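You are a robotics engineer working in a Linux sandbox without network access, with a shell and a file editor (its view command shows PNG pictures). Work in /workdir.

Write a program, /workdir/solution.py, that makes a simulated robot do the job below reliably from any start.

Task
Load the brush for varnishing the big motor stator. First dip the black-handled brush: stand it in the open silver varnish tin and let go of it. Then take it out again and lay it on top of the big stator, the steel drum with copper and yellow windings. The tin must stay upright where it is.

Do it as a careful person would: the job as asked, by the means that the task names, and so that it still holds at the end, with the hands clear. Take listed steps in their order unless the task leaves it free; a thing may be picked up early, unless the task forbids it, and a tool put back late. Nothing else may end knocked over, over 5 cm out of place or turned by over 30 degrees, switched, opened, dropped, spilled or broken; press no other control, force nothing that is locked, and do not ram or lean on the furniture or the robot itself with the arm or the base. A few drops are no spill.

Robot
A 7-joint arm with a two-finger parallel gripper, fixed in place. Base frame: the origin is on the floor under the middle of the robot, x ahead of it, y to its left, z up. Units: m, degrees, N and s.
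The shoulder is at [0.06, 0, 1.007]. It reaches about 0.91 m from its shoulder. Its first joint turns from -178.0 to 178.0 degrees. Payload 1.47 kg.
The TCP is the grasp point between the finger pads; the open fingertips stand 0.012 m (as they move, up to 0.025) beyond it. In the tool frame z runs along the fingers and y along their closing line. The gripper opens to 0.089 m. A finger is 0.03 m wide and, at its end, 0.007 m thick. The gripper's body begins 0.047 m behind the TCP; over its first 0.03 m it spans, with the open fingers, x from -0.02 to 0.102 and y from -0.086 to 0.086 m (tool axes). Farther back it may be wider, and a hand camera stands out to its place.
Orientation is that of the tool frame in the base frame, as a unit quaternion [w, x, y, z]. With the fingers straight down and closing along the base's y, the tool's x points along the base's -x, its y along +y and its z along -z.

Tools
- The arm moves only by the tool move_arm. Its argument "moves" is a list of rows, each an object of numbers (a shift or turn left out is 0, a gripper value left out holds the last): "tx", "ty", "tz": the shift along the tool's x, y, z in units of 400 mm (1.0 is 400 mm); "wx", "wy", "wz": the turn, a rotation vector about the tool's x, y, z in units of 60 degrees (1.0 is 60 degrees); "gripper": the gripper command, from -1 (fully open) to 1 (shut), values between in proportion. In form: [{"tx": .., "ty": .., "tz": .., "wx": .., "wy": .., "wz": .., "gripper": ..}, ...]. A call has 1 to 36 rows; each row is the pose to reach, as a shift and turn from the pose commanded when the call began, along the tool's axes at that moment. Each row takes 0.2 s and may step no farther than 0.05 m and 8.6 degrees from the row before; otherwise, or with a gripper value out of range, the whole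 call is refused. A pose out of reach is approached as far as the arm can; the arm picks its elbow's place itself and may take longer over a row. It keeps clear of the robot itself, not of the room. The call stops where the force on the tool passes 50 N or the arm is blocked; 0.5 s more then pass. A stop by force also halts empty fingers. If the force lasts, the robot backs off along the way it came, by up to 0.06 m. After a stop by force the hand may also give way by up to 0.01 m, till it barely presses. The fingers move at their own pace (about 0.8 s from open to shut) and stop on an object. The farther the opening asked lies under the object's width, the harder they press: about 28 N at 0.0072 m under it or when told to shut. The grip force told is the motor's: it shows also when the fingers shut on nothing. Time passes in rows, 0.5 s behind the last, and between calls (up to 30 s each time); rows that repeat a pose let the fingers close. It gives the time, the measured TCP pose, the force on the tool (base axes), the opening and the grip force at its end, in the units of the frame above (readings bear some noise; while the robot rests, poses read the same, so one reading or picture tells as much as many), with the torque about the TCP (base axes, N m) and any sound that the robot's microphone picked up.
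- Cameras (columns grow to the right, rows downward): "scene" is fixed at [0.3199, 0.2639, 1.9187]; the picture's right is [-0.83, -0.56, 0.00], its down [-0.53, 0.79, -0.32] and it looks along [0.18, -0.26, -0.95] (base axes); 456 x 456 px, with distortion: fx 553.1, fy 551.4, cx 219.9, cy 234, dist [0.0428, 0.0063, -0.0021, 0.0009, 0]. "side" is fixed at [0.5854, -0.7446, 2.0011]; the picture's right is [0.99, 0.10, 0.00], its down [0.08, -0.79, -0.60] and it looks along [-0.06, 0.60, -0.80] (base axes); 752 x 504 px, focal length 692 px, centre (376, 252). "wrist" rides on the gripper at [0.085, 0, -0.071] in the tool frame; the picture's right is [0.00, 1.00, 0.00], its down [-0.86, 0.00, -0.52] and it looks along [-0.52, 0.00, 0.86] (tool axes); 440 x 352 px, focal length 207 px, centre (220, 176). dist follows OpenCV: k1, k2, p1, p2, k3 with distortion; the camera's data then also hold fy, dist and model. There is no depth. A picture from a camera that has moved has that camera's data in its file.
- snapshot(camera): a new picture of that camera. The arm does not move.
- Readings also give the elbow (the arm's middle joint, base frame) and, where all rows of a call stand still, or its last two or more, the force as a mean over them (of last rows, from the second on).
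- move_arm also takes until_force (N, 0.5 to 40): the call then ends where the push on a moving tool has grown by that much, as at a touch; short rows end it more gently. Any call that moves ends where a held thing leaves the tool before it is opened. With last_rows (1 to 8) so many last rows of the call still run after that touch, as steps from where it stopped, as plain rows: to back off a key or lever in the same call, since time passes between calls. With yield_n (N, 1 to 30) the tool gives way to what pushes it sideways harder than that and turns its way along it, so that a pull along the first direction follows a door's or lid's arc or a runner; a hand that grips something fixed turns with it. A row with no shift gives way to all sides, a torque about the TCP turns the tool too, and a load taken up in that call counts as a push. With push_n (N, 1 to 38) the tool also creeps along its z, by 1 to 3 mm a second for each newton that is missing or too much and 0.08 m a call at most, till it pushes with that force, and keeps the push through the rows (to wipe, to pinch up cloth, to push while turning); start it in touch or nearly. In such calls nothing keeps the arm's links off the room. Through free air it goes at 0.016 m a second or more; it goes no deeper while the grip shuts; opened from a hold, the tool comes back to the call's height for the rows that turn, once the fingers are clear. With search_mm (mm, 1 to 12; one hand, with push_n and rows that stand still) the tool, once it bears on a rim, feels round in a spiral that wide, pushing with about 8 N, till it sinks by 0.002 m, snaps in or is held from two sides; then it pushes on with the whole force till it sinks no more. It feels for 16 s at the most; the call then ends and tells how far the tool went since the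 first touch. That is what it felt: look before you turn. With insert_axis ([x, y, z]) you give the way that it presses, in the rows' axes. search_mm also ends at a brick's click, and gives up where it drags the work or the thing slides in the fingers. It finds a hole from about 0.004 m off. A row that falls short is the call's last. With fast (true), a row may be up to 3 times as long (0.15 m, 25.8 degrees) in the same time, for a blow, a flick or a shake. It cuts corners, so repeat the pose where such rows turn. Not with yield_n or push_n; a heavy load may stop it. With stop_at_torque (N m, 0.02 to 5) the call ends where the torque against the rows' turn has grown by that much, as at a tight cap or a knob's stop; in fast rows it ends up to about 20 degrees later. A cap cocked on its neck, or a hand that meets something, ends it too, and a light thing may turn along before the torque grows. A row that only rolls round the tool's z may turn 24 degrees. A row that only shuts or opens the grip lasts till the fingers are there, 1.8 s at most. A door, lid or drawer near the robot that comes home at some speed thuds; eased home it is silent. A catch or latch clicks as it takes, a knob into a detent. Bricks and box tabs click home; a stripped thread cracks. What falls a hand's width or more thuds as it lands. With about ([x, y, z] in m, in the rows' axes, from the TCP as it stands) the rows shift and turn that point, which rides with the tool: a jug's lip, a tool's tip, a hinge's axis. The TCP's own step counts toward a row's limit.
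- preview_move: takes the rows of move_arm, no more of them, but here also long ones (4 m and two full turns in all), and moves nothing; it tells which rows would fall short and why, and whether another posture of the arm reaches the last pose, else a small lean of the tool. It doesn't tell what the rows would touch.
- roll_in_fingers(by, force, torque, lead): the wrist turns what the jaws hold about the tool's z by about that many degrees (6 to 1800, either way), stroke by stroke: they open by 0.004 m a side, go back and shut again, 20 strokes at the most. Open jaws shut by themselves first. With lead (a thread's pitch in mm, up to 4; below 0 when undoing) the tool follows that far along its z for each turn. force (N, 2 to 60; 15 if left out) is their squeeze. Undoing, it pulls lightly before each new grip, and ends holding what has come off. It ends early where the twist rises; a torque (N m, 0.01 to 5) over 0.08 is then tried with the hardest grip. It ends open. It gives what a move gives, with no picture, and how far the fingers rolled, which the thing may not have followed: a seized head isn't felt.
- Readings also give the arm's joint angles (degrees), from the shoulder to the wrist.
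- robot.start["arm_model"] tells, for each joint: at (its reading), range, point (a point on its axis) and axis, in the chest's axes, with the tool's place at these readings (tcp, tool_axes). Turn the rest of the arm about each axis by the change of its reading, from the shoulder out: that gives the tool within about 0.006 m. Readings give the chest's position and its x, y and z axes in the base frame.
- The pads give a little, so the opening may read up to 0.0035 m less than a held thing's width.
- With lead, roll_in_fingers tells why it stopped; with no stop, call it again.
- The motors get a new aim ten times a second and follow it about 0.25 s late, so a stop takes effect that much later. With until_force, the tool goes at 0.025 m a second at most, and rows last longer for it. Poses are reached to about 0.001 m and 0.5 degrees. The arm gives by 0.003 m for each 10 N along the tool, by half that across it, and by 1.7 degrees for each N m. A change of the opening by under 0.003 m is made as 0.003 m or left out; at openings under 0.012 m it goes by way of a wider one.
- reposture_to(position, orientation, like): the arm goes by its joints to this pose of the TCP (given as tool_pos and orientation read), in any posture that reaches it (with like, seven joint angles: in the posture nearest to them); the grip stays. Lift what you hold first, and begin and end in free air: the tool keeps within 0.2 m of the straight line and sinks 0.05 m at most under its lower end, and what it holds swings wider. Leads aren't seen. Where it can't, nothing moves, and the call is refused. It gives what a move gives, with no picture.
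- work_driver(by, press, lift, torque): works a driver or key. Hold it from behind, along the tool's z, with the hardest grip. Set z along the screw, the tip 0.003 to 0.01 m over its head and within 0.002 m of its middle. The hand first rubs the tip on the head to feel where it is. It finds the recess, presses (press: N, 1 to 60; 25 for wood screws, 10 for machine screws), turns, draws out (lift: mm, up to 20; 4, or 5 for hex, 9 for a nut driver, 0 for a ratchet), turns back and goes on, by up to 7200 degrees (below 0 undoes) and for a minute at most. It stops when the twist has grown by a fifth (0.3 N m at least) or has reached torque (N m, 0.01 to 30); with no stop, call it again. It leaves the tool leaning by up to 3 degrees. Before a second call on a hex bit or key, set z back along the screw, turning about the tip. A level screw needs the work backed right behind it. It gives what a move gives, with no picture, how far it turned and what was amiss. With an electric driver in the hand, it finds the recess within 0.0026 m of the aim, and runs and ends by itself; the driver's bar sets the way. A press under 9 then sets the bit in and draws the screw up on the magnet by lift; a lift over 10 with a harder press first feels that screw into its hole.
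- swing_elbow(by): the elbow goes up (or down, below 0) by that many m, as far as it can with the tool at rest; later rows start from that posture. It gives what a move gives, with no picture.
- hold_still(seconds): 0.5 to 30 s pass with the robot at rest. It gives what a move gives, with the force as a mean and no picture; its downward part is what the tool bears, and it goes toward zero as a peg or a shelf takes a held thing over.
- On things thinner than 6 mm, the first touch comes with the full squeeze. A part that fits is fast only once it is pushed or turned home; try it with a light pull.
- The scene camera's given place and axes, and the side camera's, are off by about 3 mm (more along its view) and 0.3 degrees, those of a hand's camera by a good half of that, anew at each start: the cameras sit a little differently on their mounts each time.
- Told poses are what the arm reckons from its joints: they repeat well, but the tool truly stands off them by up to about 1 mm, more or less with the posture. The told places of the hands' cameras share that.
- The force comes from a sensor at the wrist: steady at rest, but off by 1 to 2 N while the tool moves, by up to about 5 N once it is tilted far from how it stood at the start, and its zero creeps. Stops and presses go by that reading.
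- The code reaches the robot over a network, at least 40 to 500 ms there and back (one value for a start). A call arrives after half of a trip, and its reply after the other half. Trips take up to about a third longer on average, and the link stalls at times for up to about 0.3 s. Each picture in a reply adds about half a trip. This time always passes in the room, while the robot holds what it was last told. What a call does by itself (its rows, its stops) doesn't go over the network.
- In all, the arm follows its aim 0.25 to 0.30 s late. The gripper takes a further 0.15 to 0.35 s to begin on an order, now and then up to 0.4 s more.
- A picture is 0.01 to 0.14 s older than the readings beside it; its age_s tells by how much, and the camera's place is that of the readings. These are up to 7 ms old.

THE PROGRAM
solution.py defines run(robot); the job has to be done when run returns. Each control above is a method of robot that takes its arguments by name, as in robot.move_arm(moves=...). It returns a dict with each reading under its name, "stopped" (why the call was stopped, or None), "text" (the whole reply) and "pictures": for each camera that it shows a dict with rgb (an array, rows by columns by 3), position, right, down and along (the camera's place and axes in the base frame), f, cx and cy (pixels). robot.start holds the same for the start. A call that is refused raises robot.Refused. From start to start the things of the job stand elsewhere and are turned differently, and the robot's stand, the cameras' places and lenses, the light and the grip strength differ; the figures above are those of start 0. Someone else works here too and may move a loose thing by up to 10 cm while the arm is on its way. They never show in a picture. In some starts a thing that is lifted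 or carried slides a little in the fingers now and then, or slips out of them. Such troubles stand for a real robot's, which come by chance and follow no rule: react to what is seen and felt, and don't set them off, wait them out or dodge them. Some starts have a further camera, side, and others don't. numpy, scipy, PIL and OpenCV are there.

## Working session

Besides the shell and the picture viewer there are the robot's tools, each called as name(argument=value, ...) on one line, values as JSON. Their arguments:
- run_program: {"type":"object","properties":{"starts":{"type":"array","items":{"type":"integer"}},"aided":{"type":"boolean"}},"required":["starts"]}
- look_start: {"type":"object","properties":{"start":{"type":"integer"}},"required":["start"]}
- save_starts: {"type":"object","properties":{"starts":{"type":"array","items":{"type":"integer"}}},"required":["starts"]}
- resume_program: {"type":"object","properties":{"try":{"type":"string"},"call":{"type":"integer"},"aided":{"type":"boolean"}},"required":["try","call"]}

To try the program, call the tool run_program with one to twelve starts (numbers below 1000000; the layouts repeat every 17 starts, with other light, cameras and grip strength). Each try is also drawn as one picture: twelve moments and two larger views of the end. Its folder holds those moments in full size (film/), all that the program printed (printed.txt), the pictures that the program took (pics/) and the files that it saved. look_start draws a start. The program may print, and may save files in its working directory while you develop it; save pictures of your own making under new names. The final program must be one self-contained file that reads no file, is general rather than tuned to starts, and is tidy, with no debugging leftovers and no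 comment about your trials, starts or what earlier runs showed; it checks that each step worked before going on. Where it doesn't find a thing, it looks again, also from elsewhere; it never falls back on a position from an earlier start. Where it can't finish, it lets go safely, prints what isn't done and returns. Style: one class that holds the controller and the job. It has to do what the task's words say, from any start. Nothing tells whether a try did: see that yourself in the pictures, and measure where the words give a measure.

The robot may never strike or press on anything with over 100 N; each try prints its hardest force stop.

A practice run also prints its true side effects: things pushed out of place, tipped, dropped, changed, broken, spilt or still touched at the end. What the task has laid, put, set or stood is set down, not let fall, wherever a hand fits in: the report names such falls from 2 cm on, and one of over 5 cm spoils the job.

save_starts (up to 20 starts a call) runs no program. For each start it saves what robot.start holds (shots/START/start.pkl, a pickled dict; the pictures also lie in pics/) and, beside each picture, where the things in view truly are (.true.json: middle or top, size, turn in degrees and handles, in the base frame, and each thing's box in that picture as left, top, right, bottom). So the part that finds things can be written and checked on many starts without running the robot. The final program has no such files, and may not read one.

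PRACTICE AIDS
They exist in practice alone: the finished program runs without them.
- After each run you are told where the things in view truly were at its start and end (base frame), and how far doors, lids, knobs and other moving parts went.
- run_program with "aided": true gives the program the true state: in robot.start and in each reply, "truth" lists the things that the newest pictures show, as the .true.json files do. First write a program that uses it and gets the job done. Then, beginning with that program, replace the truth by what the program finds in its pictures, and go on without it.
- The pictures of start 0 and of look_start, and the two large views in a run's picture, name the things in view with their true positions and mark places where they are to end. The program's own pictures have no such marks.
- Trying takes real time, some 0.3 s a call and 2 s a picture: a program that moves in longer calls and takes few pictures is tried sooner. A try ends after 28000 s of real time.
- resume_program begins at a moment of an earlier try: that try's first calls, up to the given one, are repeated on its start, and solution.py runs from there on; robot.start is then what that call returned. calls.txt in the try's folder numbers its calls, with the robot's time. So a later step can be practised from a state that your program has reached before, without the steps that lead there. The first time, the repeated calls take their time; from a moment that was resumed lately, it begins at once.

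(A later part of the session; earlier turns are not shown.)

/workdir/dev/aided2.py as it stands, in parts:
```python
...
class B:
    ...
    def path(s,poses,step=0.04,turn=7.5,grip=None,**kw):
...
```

View /workdir/runs/020_start202/film.png

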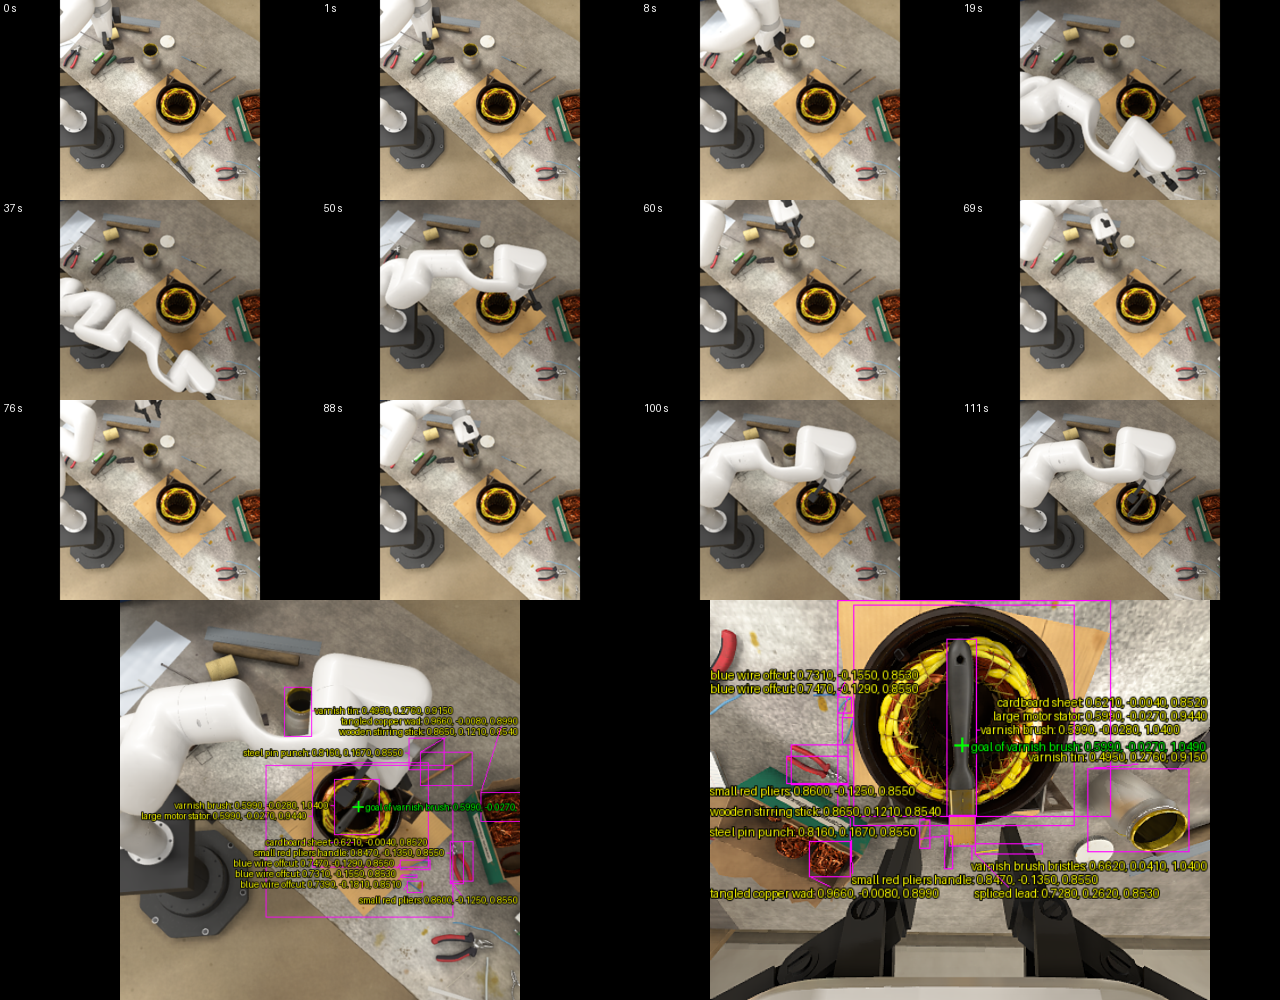

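run_program(starts=[209,210,211,212,213,214,215,216])

```text
start 209: the program ran to its end; ended at 92 s after 68 calls; force stops 0; side effects: none; picture: runs/021_start209/film.png
truly, at the start (base frame, m): varnish brush middle [0.743, -0.252, 0.856], turned 44.0 degrees; large motor stator middle [0.67, 0.044, 0.944], turned -38.0 degrees; varnish tin middle [0.397, 0.146, 0.915], turned -49.0 degrees
truly, at the end (base frame, m): varnish brush middle [0.67, 0.045, 1.04], turned 55.0 degrees; large motor stator middle [0.67, 0.044, 0.944], turned -38.0 degrees; varnish brush bristles middle [0.724, 0.122, 1.041], turned to -0.1 degrees (shut -40.0, open 40.0); cardboard sheet middle [0.691, 0.066, 0.852], turned -52.0 degrees; blue wire offcut middle [0.818, -0.058, 0.855], turned -169.0 degrees; blue wire offcut middle [0.801, -0.084, 0.853], turned 175.0 degrees; varnish tin middle [0.397, 0.146, 0.915], turned -49.0 degrees; blue wire offcut middle [0.81, -0.11, 0.851], turned 137.0 degrees; small red pliers handle middle [0.917, -0.064, 0.855], turned to 0.0 degrees (shut 0.0, open 32.0); steel pin punch middle [0.887, 0.238, 0.855], turned 38.0 degrees; small red pliers middle [0.931, -0.055, 0.855], turned 101.0 degrees; wooden stirring stick middle [0.936, 0.192, 0.854], turned 28.0 degrees; spliced lead middle [0.799, 0.333, 0.853], turned -33.0 degrees
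truly, parts that move: varnish brush bristles turns from -40 (shut) to 40 (open) degrees: 0.2 at the start, -1.2 to 0.3 on the way, -0.1 at the end; combination pliers handle turns from 0 (shut) to 32 (open) degrees: -0 at the start, -0 to -0 on the way, -0 at the end; small red pliers handle turns from 0 (shut) to 32 (open) degrees: 0 at the start, 0 to 0 on the way, 0 at the end; small steel pliers handle turns from 0 (shut) to 32 (open) degrees: -0 at the start, -0 to -0 on the way, -0 at the end; lighter button slides from 0 (shut) to 4 (open) mm: -0 at the start, -0 to -0 on the way, -0 at the end; diagonal pliers handle turns from 0 (shut) to 32 (open) degrees: 0 at the start, 0 to 0 on the way, 0 at the end
Done: the brush was stood in the tin and now lies on the stator.

start 210: the program ran to its end; ended at 115 s after 71 calls; force stops 0; side effects: none; picture: runs/021_start210/film.png
truly, at the start (base frame, m): varnish brush middle [0.555, -0.227, 0.856], turned -58.0 degrees; varnish tin top [0.418, 0.248, 0.854], turned -59.0 degrees; large motor stator middle [0.564, 0.009, 0.944], turned -38.0 degrees
truly, at the end (base frame, m): varnish brush middle [0.56, 0.008, 1.04], turned 50.0 degrees; large motor stator middle [0.564, 0.009, 0.944], turned -38.0 degrees; varnish brush bristles middle [0.62, 0.08, 1.04], turned to 0.2 degrees (shut -40.0, open 40.0); cardboard sheet middle [0.585, 0.031, 0.852], turned -52.0 degrees; blue wire offcut middle [0.712, -0.094, 0.855], turned -169.0 degrees; blue wire offcut middle [0.695, -0.12, 0.853], turned 175.0 degrees; varnish tin middle [0.418, 0.248, 0.915], turned -59.0 degrees; blue wire offcut middle [0.703, -0.146, 0.851], turned 137.0 degrees; small red pliers handle middle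 [0.811, -0.099, 0.855], turned to 0.0 degrees (shut 0.0, open 32.0); steel pin punch middle [0.781, 0.202, 0.855], turned 38.0 degrees; small red pliers middle [0.825, -0.09, 0.855], turned 101.0 degrees; wooden stirring stick middle [0.83, 0.157, 0.854], turned 28.0 degrees; spliced lead middle [0.693, 0.297, 0.853], turned -33.0 degrees
truly, parts that move: varnish brush bristles turns from -40 (shut) to 40 (open) degrees: 0.2 at the start, -0.9 to 0.3 on the way, 0.2 at the end; combination pliers handle turns from 0 (shut) to 32 (open) degrees: -0 at the start, -0 to -0 on the way, -0 at the end; small red pliers handle turns from 0 (shut) to 32 (open) degrees: 0 at the start, 0 to 0 on the way, 0 at the end; lighter button slides from 0 (shut) to 4 (open) mm: -0 at the start, -0 to -0 on the way, -0 at the end; diagonal pliers handle turns from 0 (shut) to 32 (open) degrees: 0 at the start, 0 to 0 on the way, 0 at the end
Done: the brush was stood in the tin and now lies on the stator.

start 211: the program ran to its end; ended at 105 s after 66 calls; force stops 0; side effects: none; picture: runs/021_start211/film.png
truly, at the start (base frame, m): varnish brush middle [0.679, -0.18, 0.856], turned 35.0 degrees; large motor stator middle [0.634, 0.079, 0.944], turned -38.0 degrees
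truly, at the end (base frame, m): varnish brush middle [0.636, 0.078, 1.04], turned 59.0 degrees; large motor stator middle [0.634, 0.079, 0.944], turned -38.0 degrees; varnish brush bristles middle [0.685, 0.158, 1.041], turned to -0.1 degrees (shut -40.0, open 40.0); cardboard sheet middle [0.656, 0.102, 0.852], turned -52.0 degrees; blue wire offcut middle [0.782, -0.023, 0.855], turned -169.0 degrees; varnish tin middle [0.433, 0.255, 0.915], turned -61.0 degrees; blue wire offcut middle [0.766, -0.049, 0.853], turned 174.0 degrees; blue wire offcut middle [0.774, -0.075, 0.851], turned 137.0 degrees; small red pliers handle middle [0.882, -0.029, 0.855], turned to 0.0 degrees (shut 0.0, open 32.0); steel pin punch middle [0.852, 0.273, 0.855], turned 38.0 degrees; small red pliers middle [0.896, -0.019, 0.855], turned 101.0 degrees; wooden stirring stick middle [0.901, 0.227, 0.854], turned 28.0 degrees; spliced lead middle [0.764, 0.368, 0.853], turned -33.0 degrees
truly, parts that move: varnish brush bristles turns from -40 (shut) to 40 (open) degrees: 0.2 at the start, -0.1 to 0.3 on the way, -0.1 at the end; combination pliers handle turns from 0 (shut) to 32 (open) degrees: -0 at the start, -0 to -0 on the way, -0 at the end; small red pliers handle turns from 0 (shut) to 32 (open) degrees: 0 at the start, 0 to 0 on the way, 0 at the end; lighter button slides from 0 (shut) to 4 (open) mm: -0 at the start, -0 to -0 on the way, -0 at the end; diagonal pliers handle turns from 0 (shut) to 32 (open) degrees: 0 at the start, 0 to 0 on the way, 0 at the end
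Done: the brush was stood in the tin and now lies on the stator.

start 212: the program ran to its end; ended at 118 s after 69 calls; force stops 0; side effects: none; picture: runs/021_start212/film.png
truly, at the start (base frame, m): varnish brush middle [0.689, -0.227, 0.856], turned 47.0 degrees; large motor stator middle [0.599, 0.044, 0.944], turned -38.0 degrees; varnish tin middle [0.421, 0.241, 0.915], turned -23.0 degrees; wire lacing hook middle [0.305, 0.315, 0.855], turned -149.0 degrees; small screwdriver middle [0.242, 0.327, 0.86], turned -133.0 degrees; wooden tamping stick middle [0.235, 0.365, 0.861], turned -127.0 degrees; fibre slot drift middle [0.355, 0.369, 0.853], turned 2.0 degrees; lighter button middle [0.185, 0.361, 0.855], slid to -0.0 (shut 0.0, open 0.004)
truly, at the end (base frame, m): varnish brush middle [0.601, 0.043, 1.04], turned 55.0 degrees; large motor stator middle [0.599, 0.044, 0.944], turned -38.0 degrees; varnish brush bristles middle [0.656, 0.12, 1.041], turned to -0.1 degrees (shut -40.0, open 40.0); cardboard sheet middle [0.621, 0.066, 0.852], turned -52.0 degrees; blue wire offcut middle [0.747, -0.059, 0.855], turned -169.0 degrees; blue wire offcut middle [0.731, -0.084, 0.853], turned 174.0 degrees; varnish tin middle [0.421, 0.241, 0.915], turned -23.0 degrees; blue wire offcut middle [0.739, -0.111, 0.851], turned 137.0 degrees; small red pliers handle middle [0.847, -0.064, 0.855], turned to 0.0 degrees (shut 0.0, open 32.0); steel pin punch middle [0.816, 0.237, 0.855], turned 38.0 degrees; small red pliers middle [0.86, -0.055, 0.855], turned 101.0 degrees; wooden stirring stick middle [0.865, 0.192, 0.854], turned 28.0 degrees; spliced lead middle [0.728, 0.332, 0.853], turned -33.0 degrees; tangled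 copper wad middle [0.966, 0.062, 0.899], turned -84.0 degrees
truly, parts that move: lighter button slides from 0 (shut) to 4 (open) mm: -0 at the start, -0 to -0 on the way, -0 at the end; varnish brush bristles turns from -40 (shut) to 40 (open) degrees: 0.2 at the start, -0.9 to 0.3 on the way, -0.1 at the end; small red pliers handle turns from 0 (shut) to 32 (open) degrees: 0 at the start, 0 to 0 on the way, 0 at the end; combination pliers handle turns from 0 (shut) to 32 (open) degrees: -0 at the start, -0 to -0 on the way, -0 at the end; small steel pliers handle turns from 0 (shut) to 32 (open) degrees: -0 at the start, -0 to -0 on the way, -0 at the end; diagonal pliers handle turns from 0 (shut) to 32 (open) degrees: 0 at the start, 0 to 0 on the way, 0 at the end
Done: the brush was stood in the tin and now lies on the stator.

start 213: the program ran to its end; ended at 89 s after 65 calls; force stops 0; side effects: none; picture: runs/021_start213/film.png
truly, at the start (base frame, m): varnish brush middle [0.54, -0.075, 0.856], turned 108.0 degrees; large motor stator middle [0.599, 0.115, 0.944], turned -38.0 degrees
truly, at the end (base frame, m): varnish brush middle [0.6, 0.113, 1.04], turned 62.0 degrees; large motor stator middle [0.599, 0.115, 0.944], turned -38.0 degrees; varnish brush bristles middle [0.643, 0.196, 1.041], turned to -0.1 degrees (shut -40.0, open 40.0); cardboard sheet middle [0.621, 0.137, 0.852], turned -52.0 degrees; blue wire offcut middle [0.747, 0.012, 0.855], turned -169.0 degrees; blue wire offcut middle [0.731, -0.014, 0.853], turned 174.0 degrees; blue wire offcut middle [0.739, -0.04, 0.851], turned 137.0 degrees; varnish tin middle [0.327, 0.221, 0.915], turned 66.0 degrees; small red pliers handle middle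 [0.847, 0.006, 0.855], turned to 0.0 degrees (shut 0.0, open 32.0); steel pin punch middle [0.816, 0.308, 0.855], turned 38.0 degrees; small red pliers middle [0.86, 0.016, 0.855], turned 101.0 degrees; wooden stirring stick middle [0.865, 0.262, 0.854], turned 28.0 degrees; spliced lead middle [0.728, 0.403, 0.853], turned -33.0 degrees
truly, parts that move: varnish brush bristles turns from -40 (shut) to 40 (open) degrees: -0.3 at the start, -2 to 0.3 on the way, -0.1 at the end; combination pliers handle turns from 0 (shut) to 32 (open) degrees: -0 at the start, -0 to -0 on the way, -0 at the end; small red pliers handle turns from 0 (shut) to 32 (open) degrees: 0 at the start, 0 to 0 on the way, 0 at the end; diagonal pliers handle turns from 0 (shut) to 32 (open) degrees: 0 at the start, 0 to 0 on the way, 0 at the end; lighter button slides from 0 (shut) to 4 (open) mm: -0 at the start, -0 to -0 on the way, -0 at the end
Done: the brush was stood in the tin and now lies on the stator.

start 214: the program ran to its end; ended at 94 s after 68 calls; force stops 0; side effects: none; picture: runs/021_start214/film.png
truly, at the start (base frame, m): varnish brush middle [0.555, -0.247, 0.856], turned -35.0 degrees; large motor stator middle [0.528, 0.044, 0.944], turned -38.0 degrees; varnish tin middle [0.357, 0.279, 0.915], turned -55.0 degrees; cardboard sheet middle [0.55, 0.066, 0.852], turned -52.0 degrees
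truly, at the end (base frame, m): varnish brush middle [0.529, 0.044, 1.04], turned 55.0 degrees; large motor stator middle [0.528, 0.044, 0.944], turned -38.0 degrees; varnish brush bristles middle [0.584, 0.12, 1.041], turned to -0.1 degrees (shut -40.0, open 40.0); cardboard sheet middle [0.55, 0.066, 0.852], turned -52.0 degrees; blue wire offcut middle [0.676, -0.058, 0.855], turned -169.0 degrees; blue wire offcut middle [0.66, -0.084, 0.853], turned 174.0 degrees; blue wire offcut middle [0.668, -0.11, 0.851], turned 137.0 degrees; varnish tin middle [0.357, 0.279, 0.915], turned -55.0 degrees; small red pliers handle middle [0.776, -0.064, 0.855], turned to 0.0 degrees (shut 0.0, open 32.0); steel pin punch middle [0.746, 0.238, 0.855], turned 38.0 degrees; small red pliers middle [0.79, -0.055, 0.855], turned 101.0 degrees; wooden stirring stick middle [0.795, 0.192, 0.854], turned 28.0 degrees; spliced lead middle [0.657, 0.333, 0.853], turned -33.0 degrees; tangled copper wad middle [0.895, 0.063, 0.899], turned -84.0 degrees
truly, parts that move: varnish brush bristles turns from -40 (shut) to 40 (open) degrees: 0.2 at the start, -1.1 to 0.3 on the way, -0.1 at the end; small red pliers handle turns from 0 (shut) to 32 (open) degrees: 0 at the start, 0 to 0 on the way, 0 at the end; combination pliers handle turns from 0 (shut) to 32 (open) degrees: -0 at the start, -0 to -0 on the way, -0 at the end; small steel pliers handle turns from 0 (shut) to 32 (open) degrees: -0 at the start, -0 to -0 on the way, -0 at the end; diagonal pliers handle turns from 0 (shut) to 32 (open) degrees: 0 at the start, 0 to 0 on the way, 0 at the end; lighter button slides from 0 (shut) to 4 (open) mm: -0 at the start, -0 to -0 on the way, -0 at the end
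Done: the brush was stood in the tin and now lies on the stator.

start 215: the program ran to its end; ended at 116 s after 70 calls; force stops 0; side effects: none; picture: runs/021_start215/film.png
truly, at the start (base frame, m): varnish brush middle [0.699, -0.23, 0.856], turned -74.0 degrees; large motor stator middle [0.634, 0.079, 0.944], turned -38.0 degrees
truly, at the end (base frame, m): varnish brush middle [0.639, 0.08, 1.04], turned 58.0 degrees; large motor stator middle [0.634, 0.079, 0.944], turned -38.0 degrees; varnish brush bristles middle [0.688, 0.16, 1.041], turned to -0.1 degrees (shut -40.0, open 40.0); cardboard sheet middle [0.656, 0.102, 0.852], turned -52.0 degrees; blue wire offcut middle [0.782, -0.023, 0.855], turned -169.0 degrees; blue wire offcut middle [0.766, -0.049, 0.853], turned 175.0 degrees; blue wire offcut middle [0.774, -0.075, 0.851], turned 137.0 degrees; varnish tin middle [0.368, 0.192, 0.915], turned 135.0 degrees; small red pliers handle middle [0.882, -0.029, 0.855], turned to 0.0 degrees (shut 0.0, open 32.0); steel pin punch middle [0.852, 0.273, 0.855], turned 38.0 degrees; small red pliers middle [0.896, -0.019, 0.855], turned 101.0 degrees; wooden stirring stick middle [0.901, 0.227, 0.854], turned 28.0 degrees; spliced lead middle [0.764, 0.368, 0.853], turned -33.0 degrees
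truly, parts that move: varnish brush bristles turns from -40 (shut) to 40 (open) degrees: 0.2 at the start, -1.1 to 0.3 on the way, -0.1 at the end; combination pliers handle turns from 0 (shut) to 32 (open) degrees: -0 at the start, -0 to -0 on the way, -0 at the end; small red pliers handle turns from 0 (shut) to 32 (open) degrees: 0 at the start, 0 to 0 on the way, 0 at the end; small steel pliers handle turns from 0 (shut) to 32 (open) degrees: -0 at the start, -0 to -0 on the way, -0 at the end; diagonal pliers handle turns from 0 (shut) to 32 (open) degrees: 0 at the start, 0 to 0 on the way, 0 at the end; lighter button slides from 0 (shut) to 4 (open) mm: -0 at the start, -0 to -0 on the way, -0 at the end
Done: the brush was stood in the tin and now lies on the stator.

start 216: the program ran to its end; ended at 89 s after 64 calls; force stops 0; side effects: none; picture: runs/021_start216/film.png
truly, at the start (base frame, m): varnish brush middle [0.268, -0.56, 0.856], turned 82.0 degrees; large motor stator middle [0.454, -0.443, 0.944], turned -84.0 degrees; varnish tin middle [0.506, -0.182, 0.915], turned -7.0 degrees; wire lacing hook middle [0.439, -0.043, 0.855], turned 166.0 degrees; small screwdriver middle [0.402, 0.01, 0.86], turned -178.0 degrees; wooden tamping stick middle [0.424, 0.041, 0.861], turned -172.0 degrees; fibre slot drift middle [0.512, -0.04, 0.853], turned -43.0 degrees; gas lighter middle [0.423, 0.082, 0.855], turned -178.0 degrees
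truly, at the end (base frame, m): varnish brush middle [0.453, -0.44, 1.04], turned 0.0 degrees; large motor stator middle [0.454, -0.443, 0.944], turned -84.0 degrees; varnish brush bristles middle [0.546, -0.44, 1.04], turned to 0.2 degrees (shut -40.0, open 40.0); cardboard sheet middle [0.485, -0.442, 0.852], turned -97.0 degrees; varnish tin middle [0.506, -0.182, 0.915], turned -7.0 degrees; blue wire offcut middle [0.487, -0.62, 0.855], turned 146.0 degrees; blue wire offcut middle [0.444, -0.651, 0.851], turned 92.0 degrees; small red pliers handle middle [0.553, -0.694, 0.855], turned to 0.0 degrees (shut 0.0, open 32.0); steel pin punch middle [0.745, -0.46, 0.855], turned -7.0 degrees; small red pliers middle [0.569, -0.697, 0.855], turned 56.0 degrees; wooden stirring stick middle [0.747, -0.527, 0.854], turned -17.0 degrees; spliced lead middle [0.75, -0.33, 0.853], turned -78.0 degrees
truly, parts that move: varnish brush bristles turns from -40 (shut) to 40 (open) degrees: 0.2 at the start, -0.5 to 0.3 on the way, 0.2 at the end; small red pliers handle turns from 0 (shut) to 32 (open) degrees: 0 at the start, 0 to 0 on the way, 0 at the end; combination pliers handle turns from 0 (shut) to 32 (open) degrees: -0 at the start, -0 to -0 on the way, -0 at the end; small steel pliers handle turns from 0 (shut) to 32 (open) degrees: -0 at the start, -0 to -0 on the way, -0 at the end; lighter button slides from 0 (shut) to 4 (open) mm: -0 at the start, -0 to -0 on the way, -0 at the end; diagonal pliers handle turns from 0 (shut) to 32 (open) degrees: 0 at the start, 0 to 0 on the way, 0 at the end
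Done: the brush was stood in the tin and now lies on the stator.
```

```bash
cd /workdir/runs; ls 020_start204 020_start204/pics; cat 020_start204/calls.txt | cut -c1-160 | sed -n 30,60p; cat 020_start204/printed.txt
```

```text
020_start204:
calls.txt
film
film.png
pics
printed.txt
solution.py

020_start204/pics:
000_scene.json
000_scene.png
000_side.json
000_side.png
000_wrist.json
000_wrist.png
001_scene.json
001_scene.png
002_scene.json
002_scene.png
003_scene.json
003_scene.png
007_wrist.json
007_wrist.png
012_wrist.json
012_wrist.png
024_wrist.json
024_wrist.png
027_wrist.json
027_wrist.png
029_wrist.json
029_wrist.png
033_wrist.json
033_wrist.png
034_wrist.json
034_wrist.png
037_wrist.json
037_wrist.png
041_wrist.json
041_wrist.png
043_scene.json
043_scene.png
044_side.json
044_side.png
048_scene.json
048_scene.png
049_side.json
049_side.png
054_wrist.json
054_wrist.png
056_wrist.json
056_wrist.png
068_wrist.json
068_wrist.png
070_wrist.json
070_wrist.png
073_wrist.json
073_wrist.png
074_wrist.json
074_wrist.png
076_wrist.json
076_wrist.png
083_wrist.json
083_wrist.png
30 49.1 s snapshot
31 50.4 s swing_elbow
32 52.4 s move_arm
33 52.6 s snapshot
34 53.6 s move_arm
35 53.9 s snapshot
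36 54.2 s snapshot
37 61.4 s move_arm
38 62.3 s move_arm
39 62.5 s snapshot
40 62.9 s snapshot
41 64.6 s move_arm
42 65.7 s move_arm
43 68.3 s move_arm
44 68.5 s snapshot
45 70.8 s move_arm
46 71.0 s snapshot
47 72.6 s swing_elbow
48 75.0 s move_arm
49 75.9 s move_arm
50 78.3 s move_arm
51 80.8 s move_arm
52 81.7 s move_arm
53 84.5 s move_arm
54 87.1 s move_arm
55 87.3 s snapshot
56 90.0 s move_arm
57 90.2 s snapshot
58 92.2 s move_arm
59 92.5 s snapshot
60 92.8 s snapshot
Done: the brush was stood in the tin and now lies on the stator.
```

```bash
cd /workdir; cat > dev/dipsheet.py <<'E'
import glob,sys,os
from PIL import Image,ImageDraw
ds=sorted(sum((glob.glob(f'runs/{a}_start*') for a in sys.argv[1:]),[]),key=lambda s:int(s.split('start')[1]))
W,H=264,211
n=len(ds); cols=6
sheet=Image.new('RGB',(cols*W,((2*n+cols-1)//cols)*H))
for i,d in enumerate(ds):
    fs=sorted(glob.glob(d+'/pics/*.png'))
    last=max(k for k,f in enumerate(fs) if 'wrist' not in f)
    for j,f in enumerate((fs[last+2],fs[-1])):
        im=Image.open(f).convert('RGB').resize((W,H)); ImageDraw.Draw(im).text((3,3),d.split('start')[1]+' '+os.path.basename(f)[:3],fill=(0,255,255))
        k=2*i+j; sheet.paste(im,(k%cols*W,k//cols*H))
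sheet.save('dev/dipsheet.png')
E
python dev/dipsheet.py 020 021
```

```text
(no output)
```

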